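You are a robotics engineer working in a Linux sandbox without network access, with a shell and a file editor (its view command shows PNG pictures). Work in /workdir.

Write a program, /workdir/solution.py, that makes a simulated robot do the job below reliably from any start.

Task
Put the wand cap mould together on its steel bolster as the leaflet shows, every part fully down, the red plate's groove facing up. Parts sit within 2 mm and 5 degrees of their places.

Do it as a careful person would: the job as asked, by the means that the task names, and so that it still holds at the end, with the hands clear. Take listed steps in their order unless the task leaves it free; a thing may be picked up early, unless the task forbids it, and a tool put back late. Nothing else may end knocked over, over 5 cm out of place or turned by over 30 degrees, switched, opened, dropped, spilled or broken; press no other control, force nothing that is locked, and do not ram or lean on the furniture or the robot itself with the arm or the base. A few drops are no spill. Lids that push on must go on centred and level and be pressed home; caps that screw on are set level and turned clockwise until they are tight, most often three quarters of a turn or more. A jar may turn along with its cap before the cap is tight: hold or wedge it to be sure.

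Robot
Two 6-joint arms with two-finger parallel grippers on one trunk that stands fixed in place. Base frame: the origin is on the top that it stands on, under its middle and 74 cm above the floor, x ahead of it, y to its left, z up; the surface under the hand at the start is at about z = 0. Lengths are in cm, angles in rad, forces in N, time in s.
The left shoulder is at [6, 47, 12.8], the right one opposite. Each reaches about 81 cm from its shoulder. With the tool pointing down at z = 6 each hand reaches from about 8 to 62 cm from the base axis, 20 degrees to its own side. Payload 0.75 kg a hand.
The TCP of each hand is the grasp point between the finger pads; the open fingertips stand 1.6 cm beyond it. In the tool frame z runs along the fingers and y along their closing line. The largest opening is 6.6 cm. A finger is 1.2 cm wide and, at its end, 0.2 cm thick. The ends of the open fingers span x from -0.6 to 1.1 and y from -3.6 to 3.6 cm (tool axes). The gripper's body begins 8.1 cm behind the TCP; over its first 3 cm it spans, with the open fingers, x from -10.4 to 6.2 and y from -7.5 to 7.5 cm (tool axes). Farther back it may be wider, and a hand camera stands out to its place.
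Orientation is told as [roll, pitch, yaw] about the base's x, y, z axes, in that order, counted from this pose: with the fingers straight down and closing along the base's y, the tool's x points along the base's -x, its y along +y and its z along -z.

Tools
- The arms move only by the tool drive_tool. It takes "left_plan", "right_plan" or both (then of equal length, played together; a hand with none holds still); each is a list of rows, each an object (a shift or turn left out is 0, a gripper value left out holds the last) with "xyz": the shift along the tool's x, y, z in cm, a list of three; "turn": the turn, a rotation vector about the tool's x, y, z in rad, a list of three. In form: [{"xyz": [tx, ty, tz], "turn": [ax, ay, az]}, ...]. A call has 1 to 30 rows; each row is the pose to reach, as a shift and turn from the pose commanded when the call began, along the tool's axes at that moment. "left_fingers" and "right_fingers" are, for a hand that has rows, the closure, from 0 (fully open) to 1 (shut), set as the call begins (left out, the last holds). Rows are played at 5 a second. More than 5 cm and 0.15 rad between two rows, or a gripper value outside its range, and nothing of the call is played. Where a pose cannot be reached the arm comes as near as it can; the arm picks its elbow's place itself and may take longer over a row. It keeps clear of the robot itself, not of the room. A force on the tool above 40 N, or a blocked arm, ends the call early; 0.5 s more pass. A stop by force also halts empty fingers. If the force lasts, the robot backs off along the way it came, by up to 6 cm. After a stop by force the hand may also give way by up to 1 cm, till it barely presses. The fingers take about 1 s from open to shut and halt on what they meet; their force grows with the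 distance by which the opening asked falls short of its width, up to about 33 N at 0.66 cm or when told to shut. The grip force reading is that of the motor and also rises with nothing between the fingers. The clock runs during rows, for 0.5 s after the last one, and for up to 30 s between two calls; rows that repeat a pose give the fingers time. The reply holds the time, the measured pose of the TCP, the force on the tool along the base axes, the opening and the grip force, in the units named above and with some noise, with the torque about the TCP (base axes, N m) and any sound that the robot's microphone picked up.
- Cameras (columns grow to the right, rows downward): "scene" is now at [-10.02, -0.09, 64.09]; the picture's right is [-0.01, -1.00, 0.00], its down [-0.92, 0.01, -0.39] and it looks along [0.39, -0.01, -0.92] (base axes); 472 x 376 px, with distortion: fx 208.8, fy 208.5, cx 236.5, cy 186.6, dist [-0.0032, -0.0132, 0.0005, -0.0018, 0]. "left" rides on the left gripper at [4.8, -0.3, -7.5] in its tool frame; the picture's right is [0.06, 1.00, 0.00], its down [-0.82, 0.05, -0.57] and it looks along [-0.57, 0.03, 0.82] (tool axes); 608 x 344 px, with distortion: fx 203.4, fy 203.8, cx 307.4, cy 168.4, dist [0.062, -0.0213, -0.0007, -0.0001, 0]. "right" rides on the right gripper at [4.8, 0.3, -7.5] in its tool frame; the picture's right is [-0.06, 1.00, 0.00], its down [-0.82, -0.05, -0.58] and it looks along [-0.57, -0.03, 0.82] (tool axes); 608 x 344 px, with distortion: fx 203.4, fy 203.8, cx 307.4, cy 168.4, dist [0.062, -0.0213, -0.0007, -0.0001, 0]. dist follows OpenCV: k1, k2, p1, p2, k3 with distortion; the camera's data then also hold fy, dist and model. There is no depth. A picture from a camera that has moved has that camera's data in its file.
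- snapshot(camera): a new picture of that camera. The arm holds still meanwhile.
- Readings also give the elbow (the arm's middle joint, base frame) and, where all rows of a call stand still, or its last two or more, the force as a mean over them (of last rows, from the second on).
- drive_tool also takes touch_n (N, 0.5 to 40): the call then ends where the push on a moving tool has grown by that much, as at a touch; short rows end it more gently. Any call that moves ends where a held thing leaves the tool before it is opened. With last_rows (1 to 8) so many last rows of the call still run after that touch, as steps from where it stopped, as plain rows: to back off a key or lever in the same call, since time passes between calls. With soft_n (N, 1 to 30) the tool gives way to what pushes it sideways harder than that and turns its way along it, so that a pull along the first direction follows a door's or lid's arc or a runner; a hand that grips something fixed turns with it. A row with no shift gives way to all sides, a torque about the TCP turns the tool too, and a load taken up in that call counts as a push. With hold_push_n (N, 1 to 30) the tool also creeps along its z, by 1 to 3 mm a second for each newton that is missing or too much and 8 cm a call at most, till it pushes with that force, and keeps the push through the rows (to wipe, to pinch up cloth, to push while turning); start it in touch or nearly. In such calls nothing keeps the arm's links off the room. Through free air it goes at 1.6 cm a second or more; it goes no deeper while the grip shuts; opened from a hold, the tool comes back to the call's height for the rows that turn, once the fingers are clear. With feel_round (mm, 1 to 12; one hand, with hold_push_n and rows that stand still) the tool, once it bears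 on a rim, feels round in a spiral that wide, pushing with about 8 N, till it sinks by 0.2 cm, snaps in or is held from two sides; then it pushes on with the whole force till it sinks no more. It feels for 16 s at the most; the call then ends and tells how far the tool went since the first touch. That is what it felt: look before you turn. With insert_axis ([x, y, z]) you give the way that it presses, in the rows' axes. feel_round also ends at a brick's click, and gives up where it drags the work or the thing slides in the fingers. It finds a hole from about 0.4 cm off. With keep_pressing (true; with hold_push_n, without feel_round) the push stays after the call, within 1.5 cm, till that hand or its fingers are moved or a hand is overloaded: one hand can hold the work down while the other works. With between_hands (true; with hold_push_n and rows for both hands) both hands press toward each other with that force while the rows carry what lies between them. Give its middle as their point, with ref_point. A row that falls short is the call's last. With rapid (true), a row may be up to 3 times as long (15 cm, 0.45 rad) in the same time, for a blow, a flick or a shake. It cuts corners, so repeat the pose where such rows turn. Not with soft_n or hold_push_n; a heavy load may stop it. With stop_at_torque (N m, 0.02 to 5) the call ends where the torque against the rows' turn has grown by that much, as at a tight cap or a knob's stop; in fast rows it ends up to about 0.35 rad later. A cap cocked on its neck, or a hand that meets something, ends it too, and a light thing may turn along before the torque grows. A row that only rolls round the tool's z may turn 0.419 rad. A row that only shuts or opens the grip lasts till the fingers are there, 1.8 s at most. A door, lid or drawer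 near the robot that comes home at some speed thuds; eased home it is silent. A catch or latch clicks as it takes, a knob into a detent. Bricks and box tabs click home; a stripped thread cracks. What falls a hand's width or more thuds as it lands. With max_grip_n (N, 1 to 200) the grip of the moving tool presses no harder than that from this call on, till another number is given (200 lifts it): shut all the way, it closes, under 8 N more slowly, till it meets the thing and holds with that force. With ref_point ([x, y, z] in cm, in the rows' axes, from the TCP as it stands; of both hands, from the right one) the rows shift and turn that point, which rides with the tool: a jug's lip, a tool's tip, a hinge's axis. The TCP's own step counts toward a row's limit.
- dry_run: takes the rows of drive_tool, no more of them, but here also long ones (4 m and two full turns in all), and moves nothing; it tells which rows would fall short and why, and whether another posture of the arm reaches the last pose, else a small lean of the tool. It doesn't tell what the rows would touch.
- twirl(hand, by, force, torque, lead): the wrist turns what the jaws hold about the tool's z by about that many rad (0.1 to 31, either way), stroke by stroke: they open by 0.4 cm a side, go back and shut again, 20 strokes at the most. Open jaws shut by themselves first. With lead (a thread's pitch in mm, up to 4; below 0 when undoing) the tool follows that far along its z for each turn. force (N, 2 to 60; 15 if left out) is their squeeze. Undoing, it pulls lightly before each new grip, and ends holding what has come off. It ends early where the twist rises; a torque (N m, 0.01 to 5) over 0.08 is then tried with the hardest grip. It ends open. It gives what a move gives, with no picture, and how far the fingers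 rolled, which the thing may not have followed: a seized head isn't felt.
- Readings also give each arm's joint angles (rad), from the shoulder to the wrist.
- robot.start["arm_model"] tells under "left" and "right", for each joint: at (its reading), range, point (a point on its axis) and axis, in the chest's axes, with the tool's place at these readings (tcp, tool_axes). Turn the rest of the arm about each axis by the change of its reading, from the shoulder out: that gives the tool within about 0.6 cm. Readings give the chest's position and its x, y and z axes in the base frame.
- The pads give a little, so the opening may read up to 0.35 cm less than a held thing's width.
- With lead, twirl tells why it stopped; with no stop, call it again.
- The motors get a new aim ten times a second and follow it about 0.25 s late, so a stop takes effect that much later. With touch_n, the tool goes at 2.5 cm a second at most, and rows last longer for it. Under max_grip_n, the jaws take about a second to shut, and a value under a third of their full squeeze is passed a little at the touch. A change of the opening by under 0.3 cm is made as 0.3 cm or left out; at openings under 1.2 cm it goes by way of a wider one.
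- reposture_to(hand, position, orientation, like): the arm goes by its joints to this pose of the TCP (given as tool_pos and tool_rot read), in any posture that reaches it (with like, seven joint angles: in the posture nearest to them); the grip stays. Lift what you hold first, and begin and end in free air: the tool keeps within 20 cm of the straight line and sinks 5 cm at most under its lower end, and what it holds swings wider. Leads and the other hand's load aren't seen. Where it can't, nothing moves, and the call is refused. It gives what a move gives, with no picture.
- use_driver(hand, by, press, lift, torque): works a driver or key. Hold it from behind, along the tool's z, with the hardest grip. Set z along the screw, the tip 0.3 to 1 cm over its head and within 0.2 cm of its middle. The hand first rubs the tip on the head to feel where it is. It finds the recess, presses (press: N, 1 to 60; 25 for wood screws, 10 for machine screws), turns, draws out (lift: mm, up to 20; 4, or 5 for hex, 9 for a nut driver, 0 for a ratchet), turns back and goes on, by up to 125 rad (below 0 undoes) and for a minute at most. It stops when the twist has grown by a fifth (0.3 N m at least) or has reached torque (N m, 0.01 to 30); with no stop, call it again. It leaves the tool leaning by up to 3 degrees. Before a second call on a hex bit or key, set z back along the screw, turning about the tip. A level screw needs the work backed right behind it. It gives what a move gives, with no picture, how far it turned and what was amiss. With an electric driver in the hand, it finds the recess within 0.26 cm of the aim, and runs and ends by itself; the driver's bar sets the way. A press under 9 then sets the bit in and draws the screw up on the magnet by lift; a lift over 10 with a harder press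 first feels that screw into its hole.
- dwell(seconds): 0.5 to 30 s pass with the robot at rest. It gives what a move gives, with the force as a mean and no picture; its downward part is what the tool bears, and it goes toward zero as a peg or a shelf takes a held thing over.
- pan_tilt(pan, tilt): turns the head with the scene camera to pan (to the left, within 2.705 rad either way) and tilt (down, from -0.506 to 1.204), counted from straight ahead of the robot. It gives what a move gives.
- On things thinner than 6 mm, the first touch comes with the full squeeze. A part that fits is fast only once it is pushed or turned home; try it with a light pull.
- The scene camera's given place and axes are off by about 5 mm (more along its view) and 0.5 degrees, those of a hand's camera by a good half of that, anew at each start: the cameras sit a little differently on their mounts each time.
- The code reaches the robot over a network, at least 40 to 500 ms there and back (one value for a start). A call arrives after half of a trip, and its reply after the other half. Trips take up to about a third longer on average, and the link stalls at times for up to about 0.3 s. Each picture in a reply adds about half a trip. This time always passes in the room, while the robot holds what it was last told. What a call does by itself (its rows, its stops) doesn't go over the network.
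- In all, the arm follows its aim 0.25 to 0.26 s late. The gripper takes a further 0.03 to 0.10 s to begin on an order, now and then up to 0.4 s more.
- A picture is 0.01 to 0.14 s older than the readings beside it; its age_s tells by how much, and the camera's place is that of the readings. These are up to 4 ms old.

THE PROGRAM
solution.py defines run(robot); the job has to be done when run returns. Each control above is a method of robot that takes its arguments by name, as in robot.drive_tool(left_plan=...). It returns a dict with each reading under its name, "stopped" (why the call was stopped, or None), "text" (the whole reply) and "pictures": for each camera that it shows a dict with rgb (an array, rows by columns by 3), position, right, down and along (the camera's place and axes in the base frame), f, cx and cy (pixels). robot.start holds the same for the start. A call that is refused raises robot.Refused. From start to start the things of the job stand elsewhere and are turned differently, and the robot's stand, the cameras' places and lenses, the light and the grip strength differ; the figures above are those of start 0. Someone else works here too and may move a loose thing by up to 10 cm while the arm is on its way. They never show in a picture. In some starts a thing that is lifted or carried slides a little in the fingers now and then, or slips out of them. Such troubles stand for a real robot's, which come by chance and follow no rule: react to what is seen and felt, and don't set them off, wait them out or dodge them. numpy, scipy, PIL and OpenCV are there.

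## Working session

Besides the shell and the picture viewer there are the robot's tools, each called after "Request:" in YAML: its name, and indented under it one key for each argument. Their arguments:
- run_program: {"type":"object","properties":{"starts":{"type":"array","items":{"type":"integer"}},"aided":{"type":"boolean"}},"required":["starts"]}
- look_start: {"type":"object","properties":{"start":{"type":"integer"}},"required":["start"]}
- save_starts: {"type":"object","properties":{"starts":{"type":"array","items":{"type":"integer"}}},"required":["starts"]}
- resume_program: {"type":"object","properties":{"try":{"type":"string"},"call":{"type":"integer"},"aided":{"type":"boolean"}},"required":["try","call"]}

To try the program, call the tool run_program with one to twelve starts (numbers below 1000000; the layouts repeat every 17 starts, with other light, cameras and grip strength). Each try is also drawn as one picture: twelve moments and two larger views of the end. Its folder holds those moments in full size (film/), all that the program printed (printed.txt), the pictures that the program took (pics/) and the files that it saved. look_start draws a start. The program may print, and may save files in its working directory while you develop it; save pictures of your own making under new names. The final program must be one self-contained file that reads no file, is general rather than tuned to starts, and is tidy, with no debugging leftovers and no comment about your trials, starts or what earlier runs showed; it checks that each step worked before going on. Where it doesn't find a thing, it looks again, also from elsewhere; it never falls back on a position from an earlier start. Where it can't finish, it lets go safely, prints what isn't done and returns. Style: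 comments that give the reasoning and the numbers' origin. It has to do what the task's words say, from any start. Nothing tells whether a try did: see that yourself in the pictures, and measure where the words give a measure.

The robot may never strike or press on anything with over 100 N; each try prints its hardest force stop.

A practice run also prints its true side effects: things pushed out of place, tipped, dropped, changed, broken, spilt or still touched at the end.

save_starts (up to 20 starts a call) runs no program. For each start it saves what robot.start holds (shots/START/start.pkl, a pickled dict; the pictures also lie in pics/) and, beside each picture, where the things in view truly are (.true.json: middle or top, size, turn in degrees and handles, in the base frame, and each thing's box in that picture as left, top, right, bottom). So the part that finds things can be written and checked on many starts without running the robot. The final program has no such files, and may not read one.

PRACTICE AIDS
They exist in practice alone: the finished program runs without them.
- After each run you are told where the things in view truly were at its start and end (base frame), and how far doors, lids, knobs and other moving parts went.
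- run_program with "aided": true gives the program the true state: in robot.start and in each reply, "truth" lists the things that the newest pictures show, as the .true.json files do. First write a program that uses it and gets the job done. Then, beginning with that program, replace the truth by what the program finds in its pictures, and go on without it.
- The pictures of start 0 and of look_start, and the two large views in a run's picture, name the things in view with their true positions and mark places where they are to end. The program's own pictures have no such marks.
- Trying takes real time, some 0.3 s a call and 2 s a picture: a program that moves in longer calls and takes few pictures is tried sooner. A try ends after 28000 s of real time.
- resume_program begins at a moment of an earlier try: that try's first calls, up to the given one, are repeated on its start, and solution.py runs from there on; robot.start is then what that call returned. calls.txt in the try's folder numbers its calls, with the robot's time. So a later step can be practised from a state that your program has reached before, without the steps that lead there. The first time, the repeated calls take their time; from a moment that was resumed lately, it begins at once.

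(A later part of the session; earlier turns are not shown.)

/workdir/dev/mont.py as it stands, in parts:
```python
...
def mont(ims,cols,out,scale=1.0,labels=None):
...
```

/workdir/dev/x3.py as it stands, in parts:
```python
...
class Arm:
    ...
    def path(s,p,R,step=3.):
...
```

```bash
cd /workdir; ls -la . dev runs; cat dev/base.py; cat dev/rec.py; cat dev/mont.py
```

```text
.:
total 40
drwxr-xr-x  8 agent agent 4096 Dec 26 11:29 .
drwxr-xr-x 22 root  root  4096 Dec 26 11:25 ..
drwxr-xr-x  2 agent agent 4096 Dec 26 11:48 dev
drwxr-xr-x  2 agent agent 4096 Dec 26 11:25 pics
drwxr-xr-x  8 agent agent 4096 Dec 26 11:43 runs
drwxr-xr-x 19 agent agent 4096 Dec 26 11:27 shots
-rw-r--r--  1 agent agent 7028 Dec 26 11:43 solution.py
drwxr-xr-x  3 agent agent 4096 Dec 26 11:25 start0
drwxr-xr-x  2 agent agent 4096 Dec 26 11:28 view

dev:
total 76
drwxr-xr-x 2 agent agent 4096 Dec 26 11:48 .
drwxr-xr-x 8 agent agent 4096 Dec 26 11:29 ..
-rw-r--r-- 1 agent agent  540 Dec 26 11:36 an1.py
-rw-r--r-- 1 agent agent 2109 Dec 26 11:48 an10.py
-rw-r--r-- 1 agent agent 1080 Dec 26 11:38 an2.py
-rw-r--r-- 1 agent agent 1844 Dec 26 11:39 an3.py
-rw-r--r-- 1 agent agent 1120 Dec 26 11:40 an4.py
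-rw-r--r-- 1 agent agent  794 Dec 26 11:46 an5.py
-rw-r--r-- 1 agent agent  785 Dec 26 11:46 an6.py
-rw-r--r-- 1 agent agent 2766 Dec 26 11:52 an7.py
-rw-r--r-- 1 agent agent 1702 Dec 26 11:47 an8.py
-rw-r--r-- 1 agent agent 1772 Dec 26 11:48 an9.py
-rw-r--r-- 1 agent agent 3112 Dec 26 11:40 base.py
-rw-r--r-- 1 agent agent  589 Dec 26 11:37 mont.py
-rw-r--r-- 1 agent agent  953 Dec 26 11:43 rec.py
-rw-r--r-- 1 agent agent 4793 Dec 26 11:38 vis0.py
-rw-r--r-- 1 agent agent 4542 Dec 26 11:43 x3.py

runs:
total 32
drwxr-xr-x 8 agent agent 4096 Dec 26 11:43 .
drwxr-xr-x 8 agent agent 4096 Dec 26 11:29 ..
drwxr-xr-x 3 agent agent 4096 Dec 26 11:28 002_start1
drwxr-xr-x 4 agent agent 4096 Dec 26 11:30 003_start0
drwxr-xr-x 4 agent agent 4096 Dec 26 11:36 004_start0
drwxr-xr-x 4 agent agent 4096 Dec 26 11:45 005_start1
drwxr-xr-x 4 agent agent 4096 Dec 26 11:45 005_start14
drwxr-xr-x 4 agent agent 4096 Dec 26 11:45 005_start7
import numpy as np, cv2, pickle
from scipy.spatial.transform import Rotation as Rot
R0=np.diag([-1.,1,-1])
def rpy2R(r): return Rot.from_euler('xyz',r).as_matrix()@R0
def R2rpy(R): return Rot.from_matrix(R@R0).as_euler('xyz')
def Rz(a): c,s=np.cos(a),np.sin(a); return np.array([[c,-s,0],[s,c,0],[0,0,1.]])
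def Ry(a): c,s=np.cos(a),np.sin(a); return np.array([[c,0,s],[0,1.,0],[-s,0,c]])
def Rx(a): c,s=np.cos(a),np.sin(a); return np.array([[1.,0,0],[0,c,-s],[0,s,c]])
UP,FORE,HAND,BEND=30.594,30.0,20.0,0.1974
SH={'left':np.array([6,47,12.8]),'right':np.array([6,-47,12.8])}
SG={'left':-1,'right':1}
def fk(h,q):
    s=SG[h]; A=Rz(s*q[0]); e=SH[h]+A@Ry(q[1]+BEND)[:,2]*UP
    B=A@Ry(q[1]+q[2]); w=e+B[:,2]*FORE
    R=B@Rz(s*q[3])@Ry(q[4])@Rz(s*q[5]); return w+R[:,2]*HAND,R
def ik(h,p,R):
    s=SG[h]; w=p-R[:,2]*HAND-SH[h]; a=np.arctan2(w[1],w[0]); r=np.hypot(w[0],w[1]); d=np.linalg.norm(w)
    c=(d*d-UP*UP-FORE*FORE)/(2*UP*FORE)
    if abs(c)>1: return None
    k=np.arccos(c); u=np.arctan2(r,w[2])-np.arctan2(FORE*np.sin(k),UP+FORE*c)
    M=(Rz(a)@Ry(u+k)).T@R
    return np.array([s*a,u-BEND,k+BEND,s*np.arctan2(M[1,2],M[0,2]),np.arccos(np.clip(M[2,2],-1,1)),s*np.arctan2(M[2,1],-M[2,0])])
def toolR(yaw,lean):
    "lean>0: wrist toward tool +x (camera side)"
    return Rz(np.radians(yaw))@Ry(-np.radians(lean))@R0
class Rig:
    def __init__(s,robot):
        s.r=robot; s.last=robot.start; s.log=[('start',None,robot.start)]
        s.cmd={h:s.pose(h) for h in('left','right')}
    def pose(s,h): return np.array(s.last[h+'_tool_pos'],float), rpy2R(s.last[h+'_tool_rot'])
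    def q(s,h): return np.delete(np.array(s.last[h+'_joint angles']),2)
    def go(s,h,p,R):
        p=np.array(p,float)
        s.last=s.r.reposture_to(hand=h,position=list(p),orientation=list(R2rpy(R)),like=list(np.insert(ik(h,p,R),2,0))); s.cmd[h]=(p,R)
        s.log.append(('move',(h,p,R),s.last))
    def move(s,h,p,R,step=3.0,rstep=0.12,fingers=None,hold=0,**kw):
        p0,Rc=s.cmd[h]; p=np.array(p,float)
        assert ik(h,p,R) is not None,(h,p)
        d=Rc.T@(p-p0); w=Rot.from_matrix(Rc.T@R).as_rotvec()
        n=int(max(1,np.ceil(np.linalg.norm(d)/step),np.ceil(np.linalg.norm(w)/rstep)))
        rows=[{'xyz':list(d*(i+1)/n),'turn':list(w*(i+1)/n)} for i in range(n)]
        rows+=[rows[-1]]*hold
        a={h+'_plan':rows}
        if fingers is not None: a[h+'_fingers']=fingers
        s.last=s.r.drive_tool(**a,**kw); s.cmd[h]=(p,R)
        pm,Rm=s.pose(h)
        if s.last['stopped'] or np.linalg.norm(pm-p)>2: print(h,p,pm,s.last['text'][:200]); s.cmd[h]=(pm,Rm)
        s.log.append(('move',(h,p,R),s.last))
        return s.last
    def dwell(s,t):
        s.last=s.r.dwell(seconds=t); s.log.append(('dwell',t,s.last))
    def snap(s,c,tag=''):
        r=s.r.snapshot(camera=c); s.log.append(('snap',(c,tag,s.last),r))
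        return r
    def save(s): pickle.dump(s.log,open('log.pkl','wb'))
def jac(h,q):
    p,R=fk(h,q); J=np.zeros((6,6))
    for j in range(6):
        d=np.zeros(6); d[j]=1e-5; p1,R1=fk(h,q+d); J[:3,j]=(p1-p)/1e-5/100; J[3:,j]=Rot.from_matrix(R1@R.T).as_rotvec()/1e-5
    return J


# ---- development harness (not part of the final program) ----
import pickle as _pk, time as _tm, traceback as _tb
class _Rec:
    def __init__(s, r):
        s._r = r; s.start = r.start; s.Refused = r.Refused; s.log = [('start', None, r.start)]
    def __getattr__(s, k):
        f = getattr(s._r, k)
        def g(**a):
            try:
                out = f(**a)
            except s.Refused as e:
                s.log.append((k, a, {'refused': str(e)})); raise
            s.log.append((k, a, out)); return out
        return g
_notes = []
_rec = None
def note(*a):
    _notes.append((len(_rec.log) - 1 if _rec else -1,) + a)
_run = run
def run(robot):
    global _rec
    _rec = _Rec(robot); t = _tm.time()
    try:
        _run(_rec)
    except Exception:
        print(_tb.format_exc()[-900:])
    finally:
        _pk.dump((_rec.log, _notes), open('log.pkl', 'wb')); print('real %.0f s, cpu %.0f s' % (_tm.time() - t, _tm.process_time()))
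import cv2,numpy as np
def mont(ims,cols,out,scale=1.0,labels=None):
    ims=[np.ascontiguousarray(cv2.resize(i,None,fx=scale,fy=scale,interpolation=cv2.INTER_CUBIC if scale>1 else cv2.INTER_AREA)) for i in ims]
    H=max(i.shape[0] for i in ims); W=max(i.shape[1] for i in ims)
    rows=(len(ims)+cols-1)//cols; M=np.zeros((rows*H,cols*W,3),np.uint8)
    for k,i in enumerate(ims):
        if labels: cv2.putText(i,str(labels[k]),(3,14),0,0.5,(255,255,0),1)
        M[k//cols*H:k//cols*H+i.shape[0],k%cols*W:k%cols*W+i.shape[1]]=i
    cv2.imwrite('/workdir/view/'+out+'.png',M[:,:,::-1])
```

```bash
cd /workdir; cat dev/vis0.py; cat dev/x3.py; cat dev/an10.py
```

```text
from base import *
def T4(R=np.eye(3),p=(0,0,0)):
    T=np.eye(4); T[:3,:3]=R; T[:3,3]=p; return T
inv=np.linalg.inv
def ap(T,P): return P@T[:3,:3].T+T[:3,3]
def expm(x): return T4(Rot.from_rotvec(x[3:]).as_matrix(),x[:3])
def logm(T): return np.r_[T[:3,3],Rot.from_matrix(T[:3,:3]).as_rotvec()]
class View:
    def __init__(s,pic):
        s.rgb=pic['rgb']; s.f=np.array([pic['f'],pic['fy']]); s.c=np.array([pic['cx'],pic['cy']]); s.dist=np.array(pic['dist'])
        s.read=T4(Rot.from_matrix(np.c_[pic['right'],pic['down'],pic['along']]).as_matrix(),pic['position'])
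        s.img=cv2.GaussianBlur(np.log(s.rgb.astype(np.float32)+25),(0,0),0.7)
        s.h,s.w=s.rgb.shape[:2]
        g=cv2.GaussianBlur(s.rgb,(0,0),1).astype(float)
        m=((g.max(2)<np.percentile(g.max(2),30)*1.0+14)&(g.max(2)-g.min(2)<12)).astype(np.uint8)
        m=cv2.morphologyEx(m,cv2.MORPH_OPEN,np.ones((5,5),np.uint8))
        n,lab,st,_=cv2.connectedComponentsWithStats(m)
        s.mask=cv2.dilate(np.isin(lab,[i for i in range(1,n) if st[i,4]>6000]).astype(np.uint8),np.ones((7,7),np.uint8))>0
    def project(s,P):
        z=np.maximum(P[...,2],1e-3); x=P[...,0]/z; y=P[...,1]/z; r=np.minimum(x*x+y*y,3.3); k1,k2,p1,p2,k3=s.dist
        return np.stack([x*k+2*p1*x*y+p2*(r+2*x*x),y*k+p1*(r+2*y*y)+2*p2*x*y],-1)*s.f+s.c
    def ok(s,u):
        o=(u[...,0]>3)&(u[...,0]<s.w-4)&(u[...,1]>3)&(u[...,1]<s.h-4)
        i=np.clip(u[...,0],0,s.w-1).astype(int); j=np.clip(u[...,1],0,s.h-1).astype(int)
        return o&~s.mask[j,i]
    def sample(s,img,u):
        f=u.reshape(-1,u.shape[-2],2).astype(np.float32)
        return cv2.remap(img,f,None,cv2.INTER_LINEAR,borderMode=cv2.BORDER_REPLICATE).reshape(u.shape[:-1]+(-1,))
def circle(x,y,z,r,n):
    a=np.arange(n)*2*np.pi/n
    return np.c_[x+r*np.cos(a),y+r*np.sin(a),np.full(n,z)],np.c_[-np.sin(a),np.cos(a),np.zeros(n)]
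def line(a,b,step=0.3):
    a=np.array(a,float);b=np.array(b,float); n=max(2,int(np.linalg.norm(b-a)/step)); t=(np.arange(n)+.5)/n
    return a+t[:,None]*(b-a),np.tile((b-a)/np.linalg.norm(b-a),(n,1))
def slab(L,W,holes):
    c=[(-L/2,-W/2,0),(L/2,-W/2,0),(L/2,W/2,0),(-L/2,W/2,0)]
    E=[line(c[i],c[(i+1)%4]) for i in range(4)]+[circle(x,y,-d,r,24) for x,y,r,d in holes]
    return np.vstack([e[0] for e in E]),np.vstack([e[1] for e in E]),np.concatenate([np.full(len(e[0]),i) for i,e in enumerate(E)])
def normals(v,T,P,D):
    u=v.project(ap(T,P)); t=v.project(ap(T,P+D*0.01))-u; t/=np.linalg.norm(t,axis=-1,keepdims=True)+1e-9
    return u,np.stack([t[:,1],-t[:,0]],-1),t
def search(v,u,n,t,reach):
    k=np.arange(-reach-1,reach+1.01,0.5)
    pts=u[:,None]+k[None,:,None]*n[:,None]
    pr=sum(v.sample(v.img,pts+o*t[:,None]) for o in(-1,0,1))/3
    g=np.linalg.norm(pr[:,2:]-pr[:,:-2],axis=2); k=k[1:-1]
    pk=(g[:,1:-1]>=g[:,:-2])&(g[:,1:-1]>g[:,2:])
    sc=pk*np.sqrt(g[:,1:-1])*np.exp(-0.5*(k[1:-1]/reach*1.3)**2)
    i=sc.argmax(1)+1; r=np.arange(len(u)); a,b,c=g[r,i-1],g[r,i],g[r,i+1]
    return k[i]+0.25*(a-c)/np.minimum(a-2*b+c,-1e-6),b*(sc.max(1)>0)
def coarse(v,T,P,D,R=45):
    im=cv2.GaussianBlur(v.img,(0,0),1.2); gx=cv2.Sobel(im,-1,1,0)/8; gy=cv2.Sobel(im,-1,0,1)/8
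    a=(gx*gx-gy*gy).sum(2); b=2*(gx*gy).sum(2); m=np.hypot(a,b); w=1/(m+0.02**2)*~v.mask
    F=cv2.GaussianBlur(np.dstack([a*w,b*w]).astype(np.float32),(0,0),1.5); F=np.pad(F,((R,R),(R,R),(0,0)))
    best=(-1,)
    for yaw in np.radians(np.arange(-6,7,2.)):
      for dz in(-1.5,-0.75,0,0.75,1.5):
        T1=T@T4(Rz(yaw),(0,0,dz)); u,n,t=normals(v,T1,P,D); S=0
        for (x,y),(c,s) in zip(np.round(u).astype(int),n):
            if 0<=x<v.w and 0<=y<v.h: S=S+F[y:y+2*R+1,x:x+2*R+1]@np.array([c*c-s*s,2*c*s],np.float32)
        j,i=np.unravel_index(S.argmax(),S.shape)
        if S.max()>best[0]: best=(S.max(),T1,u+[i-R,j-R],n)
    return step(v,best[1],P,best[2],best[3],np.ones(len(P))*v.ok(best[2]),False)[0]
def step(v,T,P,tg,n,w,robust=True,sig=0.6):
    for it in range(4):
        u=v.project(ap(T,P)); r=((tg-u)*n).sum(1)
        J=np.stack([((v.project(ap(T@expm(e*1e-4),P))-u)*n).sum(1)/1e-4 for e in np.eye(6)],1)
        ww=w/(1+(r/sig)**2) if robust else w
        H=J.T@(J*ww[:,None]); T=T@expm(np.linalg.solve(H+np.diag([.1,.1,.1,30,30,30]),J.T@(ww*r)))
    return T,r,H
def fit(v,T,P,D,reaches=(6,4,3,2,2,1.5)):
    for reach in reaches:
        u,n,t=normals(v,T,P,D); d,g=search(v,u,n,t,reach); w=v.ok(u)*np.clip(g/0.08,0,1)
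        T,r,H=step(v,T,P,u+d[:,None]*n,n,w,sig=reach/3)
    return T,r,w,u+d[:,None]*n,n
def draw(v,T,P,col=(255,0,0),k=2,im=None):
    if im is None: im=cv2.resize(v.rgb,None,fx=k,fy=k,interpolation=cv2.INTER_CUBIC)
    for x,y in (v.project(ap(T,P))+0.5)*k-0.5:
        if 0<=x<im.shape[1]-1 and 0<=y<im.shape[0]-1: im[int(round(y)),int(round(x))]=col
    return im
def note(*a): pass
class Arm:
    def __init__(s,rig,h):
        s.rig=rig; s.h=h; s.cmd=s.q()+np.array([0,-.012,0,0,0,0]); s.side=np.zeros(6)
        s.est=np.c_[[0,-.012,0,0,0,0],[.005,.022,.009,.003,.005,.005]]
        s.cov=np.array([np.diag([.005**2,.002**2])]*6); s.cov[1]*=4
    def pose(s): r=s.rig.last; return np.array(r[s.h+'_tool_pos']),rpy2R(r[s.h+'_tool_rot'])
    def q(s):
        q=np.delete(s.rig.last[s.h+'_joint angles'],2); return q
    def play(s,Q,fingers=None,hold=1,tol=.0012):
        q=s.q(); q0=q; C=[]
        for g in Q:
            m=np.abs(g-q)>tol; s.side[m]=np.sign(g-q)[m]; q=np.where(m,g,q)
            c=g+s.est[:,0]+s.side*s.est[:,1]
            C.append(np.where(np.abs(q-q0)>0,c,s.cmd))
        prev=s.cmd; rows=[]
        for c in C:
            (pa,Ra),(pb,Rb)=fk(s.h,prev),fk(s.h,c)
            n=int(max(np.linalg.norm(pb-pa)/4.8,Rot.from_matrix(Ra.T@Rb).magnitude()/.14))+1
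            rows+=[prev+(c-prev)*(i+1)/n for i in range(n)]; prev=c
        rows+=[prev]*hold
        while rows:
            part,rows=rows[:30],rows[30:]; p0,R0_=fk(s.h,s.cmd); plan=[]
            for c in part:
                p,R=fk(s.h,c); plan.append({'xyz':(R0_.T@(p-p0)).tolist(),'turn':Rot.from_matrix(R0_.T@R).as_rotvec().tolist()})
            a={s.h+'_plan':plan}
            if fingers is not None: a[s.h+'_fingers']=fingers
            s.rig.last=r=s.rig.r.drive_tool(**a); s.cmd=part[-1]
            bad=[k for k in r if 'out of reach' in k]
            if r['stopped'] or bad: raise RuntimeError(str((r['stopped'],[r[k] for k in bad],p)))
        q1=s.q(); note('play',s.h,q0,Q[-1],q1,s.cmd,s.side.copy(),s.est.copy())
        for j in np.flatnonzero(q!=q0):
            s.cov[j,0,0]+=.001**2+(.02*np.abs(q1-q0).max())**2
            H=np.array([1,s.side[j]]); K=s.cov[j]@H/(H@s.cov[j]@H+.002**2)
            s.est[j]+=K*(q[j]-q1[j]); s.cov[j]-=np.outer(K,H@s.cov[j])
    def path(s,p,R,step=3.):
        p0,Ra=s.pose(); sh=SH[s.h]
        def dec(p,R):
            az=np.arctan2(p[1]-sh[1],p[0]-sh[0]); M=Rz(-az)@R@R0; y,b,c=Rot.from_matrix(M).as_euler('ZYX')
            return np.array([az,np.hypot(*(p-sh)[:2]),p[2],y,b,c])
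        a,b=dec(p0,Ra),dec(np.array(p,float),R)
        n=int(max(np.linalg.norm(p-p0)/step,abs(b[3]-a[3]+b[0]-a[0])/.12,abs(b[4]-a[4])/.1))+1; Q=[]
        for i in range(1,n+1):
            x=a+(b-a)*i/n; q=ik(s.h,np.array([sh[0]+x[1]*np.cos(x[0]),sh[1]+x[1]*np.sin(x[0]),x[2]]),Rz(x[0])@Rot.from_euler('ZYX',x[3:]).as_matrix()@R0)
            assert q is not None,(p,R); Q.append(q)
        return Q
    def move(s,p,R,**k): s.play(s.path(np.array(p,float),R),**k)
class Rig:
    def __init__(s,r): s.r=r; s.last=r.start; s.arm={h:Arm(s,h) for h in SH}
    def snap(s,h,tag):
        s.r.snapshot(camera=h); note('snap',h,tag,s.last)
def run(robot):
    g=Rig(robot); L,R=g.arm['left'],g.arm['right']
    T={t['name']:t for t in robot.start['truth']}; b=np.array(T['mould bolster']['centre'])*[1,1,0]
    L.move([25,38,25],toolR(0,0)); R.move([25,-38,25],toolR(0,0)); g.snap('scene','all')
    for A,sg in((R,1),(L,-1)):
        for d,yaw,lean in [([-2,-2,16],0,-10),([0,0,14],-45,-25),([0,0,13],-80,-25),([0,5,11],-80,-28),([0,-5,9],-75,-22),([-4,-4,14],30,0),([0,0,14],80,15)]:
            p=b+np.array(d)*[1,sg,1]; Rr=toolR(yaw*sg,lean)
            if ik(A.h,p,Rr) is None or ik(A.h,p,Rr)[2]<.6: continue
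            A.move(p,Rr); g.snap(A.h,'bol')
            if lean<-20:
                for i in range(5): A.play([ik(A.h,p,Rr)]); note('fine',i,p,A.pose()[0])
        if sg==1:
            for p,yaw,lean in [([30,-15,20],30,-10),([33,-25,18],0,-25),([33,-25,16],-70,-25),([33,-25,16],100,-25),([30,-38,14],90,-5),([24,-36,14],30,-10),([18,-25,16],0,-10),([22,-25,16],90,-25),([42,-30,18],0,-35)]:
                A.move(p,toolR(yaw,lean)); g.snap(A.h,'rack')
            A.move([33,-27,14],toolR(-30,-25))
            for f in(0,.2,.4,.6,.8,1,0): A.play([A.q()],fingers=f,hold=5); g.snap(A.h,'fing')
            A.move([25,-38,25],toolR(0,0))
        else:
            for p,yaw,lean in [([30,15,18],-30,-10),([33,25,14],0,-25),([33,36,14],0,-15),([33,43,14],0,-25),([30,36,10],0,0),([30,30,16],-90,-20),([30,30,16],60,-20),([18,25,16],0,0)]:
                A.move(p,toolR(yaw,lean)); g.snap(A.h,'board')
    L.move([25,20,22],toolR(0,0)); R.move([25,-15,14],toolR(90,45)); g.snap('right','other'); g.snap('scene','other')
    L.move([25,20,22],toolR(-90,0)); g.snap('right','other'); g.snap('scene','other')
    L.move([25,20,22],toolR(90,0)); g.snap('right','other')
import sys,json; sys.path.insert(0,'/workdir/dev')
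from vis0 import *
from scipy.optimize import least_squares
np.set_printoptions(linewidth=200,suppress=True)
MN={'left':expm(np.array([4.7985,-0.2829,-7.4639,-0.4896,-0.4611,1.4584])),'right':expm(np.array([4.7829,0.2646,-7.5647,-0.4686,-0.4976,1.5737]))}
def model(h,q,read,x):
    u=q[1]+BEND; f=q[1]+q[2]; p0,Ra=fk(h,q); az=SG[h]*q[0]; t=Ra[:,2]@[np.cos(az),np.sin(az),0]
    dq=x[:6].copy(); dq[1]+=x[12]*(np.sin(u)+.55*np.sin(f)+.15*t); dq[2]+=x[13]*(np.sin(f)+.3*t); dq[4]+=x[14]*t
    dq+=x[21:27]*(q-[.8,.3,1.4,0,1.2,1.])
    p,R=fk(h,q+dq); base=T4(p=SH[h])@expm(x[15:21])@T4(p=-SH[h])
    tool=read@inv(MN[h])
    return base@T4(R,p)@inv(T4(Ra,p0))@tool@T4(p=x[6:9])@MN[h]@expm(np.r_[0,0,0,x[9:12]])
for s in(1,14,7):
  O,TR=pickle.load(open(f'/tmp/cal{s}.pkl','rb'))
  for h in SH:
    Oh=[o for o in O if o['h']==h]; names=sorted({o['name'] for o in Oh})
    for lab,sag,bs,gain in[('offs',1e-5,1e-5,1e-5),('sag',.02,1e-5,1e-5),('sag+base',.02,1,1e-5),('sag+gain',.02,1e-5,.01)]:
        sig=np.r_[[.04]*6,[.3]*3,[.005]*3,[sag]*3,np.array([.3,.3,.3,.01,.01,.01])*bs,[gain]*6,np.tile([.05,.05,.006],len(names))]
        def errs(z):
            x=z*sig; E=[]
            for o in Oh:
                k=27+3*names.index(o['name']); B=TR[o['name']]@T4(Rz(x[k+2]),(x[k],x[k+1],0))
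                C=model(h,np.delete(o['rd'][h+'_joint angles'],2),o['read'],x); E.append(logm(inv(o['T'])@inv(C)@B))
            return E
        W=[np.linalg.cholesky(inv(inv(o['H'])*.3**2*12+np.diag([.03]*3+[.002]*3)**2)).T for o in Oh]
        r=least_squares(lambda z:np.r_[np.concatenate([w@e for w,e in zip(W,errs(z))]),z],np.zeros(len(sig)),loss='soft_l1',f_scale=2)
        E=np.abs(errs(r.x)); x=r.x*sig
        print(s,h,lab,len(Oh),'cost %.0f'%r.cost,'p80',np.percentile(E[:,:3],80,axis=0).round(2),np.degrees(np.percentile(E[:,3:],80,axis=0)).round(2),*(('off',np.degrees(x[:6]).round(1),'mnt',x[6:9].round(2),'sag',np.degrees(x[12:15]).round(1)) if lab=='sag' else (x[21:27].round(3),) if 'gain' in lab else (x[15:21].round(3),) if 'base' in lab else ()))
```

View /workdir/start0/pics/000_scene.png

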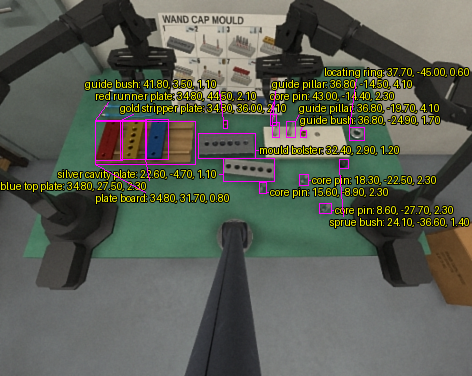

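```bash
cd /workdir; ls view; cat > /tmp/a.py <<'E'
import sys; sys.path.insert(0,'/workdir/dev')
from mont import *
import pickle
L=pickle.load(open('runs/004_start0/log.pkl','rb'))
ims=[];lab=[]
for i in (14,126,128,132,140,146):
    k,a,r=L[i]; ims.append(r['pictures'][a[0]]['rgb']); lab.append(i)
mont(ims,2,'a',1.5,lab)
import json
print(json.dumps(json.load(open('shots/0/pics/'+[f for f in __import__('os').listdir('shots/0/pics') if 'scene.true' in f][0])))[:3000])
E
python /tmp/a.py
```

```text
a.png
b.png
{"time_s": 0.0, "things": [{"name": "mould bolster", "centre": [32.4, 2.9, 1.2], "size": [19.0, 8.4, 2.4], "yaw": -89.0, "tilt": 0, "foot_top_z": [0.0, 2.4], "box": [198, 133, 255, 158]}, {"name": "gold stripper plate", "centre": [34.8, 36.0, 2.1], "size": [16.6, 5.4, 1.0], "yaw": 0.0, "tilt": 0, "foot_top_z": [1.6, 2.6], "box": [120, 120, 146, 159]}, {"name": "silver cavity plate", "centre": [22.6, -4.7, 1.1], "size": [16.6, 5.4, 2.2], "yaw": -97.0, "tilt": 0, "foot_top_z": [0.0, 2.2], "box": [223, 158, 274, 181]}, {"name": "red runner plate", "centre": [34.8, 44.5, 2.1], "size": [16.6, 5.4, 1.0], "yaw": 0.0, "tilt": 0, "foot_top_z": [1.6, 2.6], "box": [95, 120, 122, 160]}, {"name": "blue top plate", "centre": [34.8, 27.5, 2.3], "size": [16.6, 5.4, 1.4], "yaw": 0.0, "tilt": 0, "foot_top_z": [1.6, 3.0], "box": [145, 119, 168, 159]}, {"name": "core pin", "centre": [15.6, -8.9, 2.3], "size": [2.0, 2.0, 4.5], "yaw": -10.0, "tilt": 0, "foot_top_z": [0.0, 4.5], "box": [259, 182, 266, 193]}, {"name": "core pin", "centre": [43.0, -14.4, 2.3], "size": [2.0, 2.0, 4.5], "yaw": 23.0, "tilt": 0, "foot_top_z": [0.0, 4.5], "box": [270, 114, 276, 125]}, {"name": "core pin", "centre": [8.6, -27.7, 2.3], "size": [2.0, 2.0, 4.5], "yaw": -112.0, "tilt": 0, "foot_top_z": [0.0, 4.5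], "box": [319, 203, 331, 213]}, {"name": "core pin", "centre": [18.3, -22.5, 2.3], "size": [2.0, 2.0, 4.5], "yaw": -127.0, "tilt": 0, "foot_top_z": [0.0, 4.5], "box": [299, 174, 308, 185]}, {"name": "guide pillar", "centre": [36.8, -14.5, 4.1], "size": [1.6, 1.6, 7.0], "yaw": -90.0, "tilt": 0, "foot_top_z": [0.6, 7.6], "box": [272, 122, 279, 137]}, {"name": "guide bush", "centre": [36.8, -24.9, 1.7], "size": [1.7, 1.7, 2.2], "yaw": -90.0, "tilt": 0, "foot_top_z": [0.6, 2.8], "box": [300, 130, 306, 137]}, {"name": "guide pillar", "centre": [36.8, -19.7, 4.1], "size": [1.6, 1.6, 7.0], "yaw": -90.0, "tilt": 0, "foot_top_z": [0.6, 7.6], "box": [286, 121, 295, 137]}, {"name": "guide bush", "centre": [41.8, 3.5, 1.1], "size": [1.7, 1.7, 2.2], "yaw": 3.0, "tilt": 0, "foot_top_z": [0.0, 2.2], "box": [223, 120, 227, 128]}, {"name": "sprue bush", "centre": [24.1, -36.6, 1.4], "size": [2.4, 2.4, 2.8], "yaw": -138.0, "tilt": 0, "foot_top_z": [0.0, 2.8], "box": [339, 159, 348, 168]}, {"name": "locating ring", "centre": [37.7, -45.0, 0.6], "size": [4.6, 4.6, 1.1], "yaw": -167.0, "tilt": 0, "foot_top_z": [0.0, 1.1], "box": [349, 127, 364, 140]}, {"name": "plate board", "centre": [34.8, 31.7, 0.8], "size": [33.0, 18.0, 1.6], "yaw": -90.0, "tilt": 0, "foot_top_z": [0.0, 1.6], "box": [95, 121, 195, 164]}]}
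```

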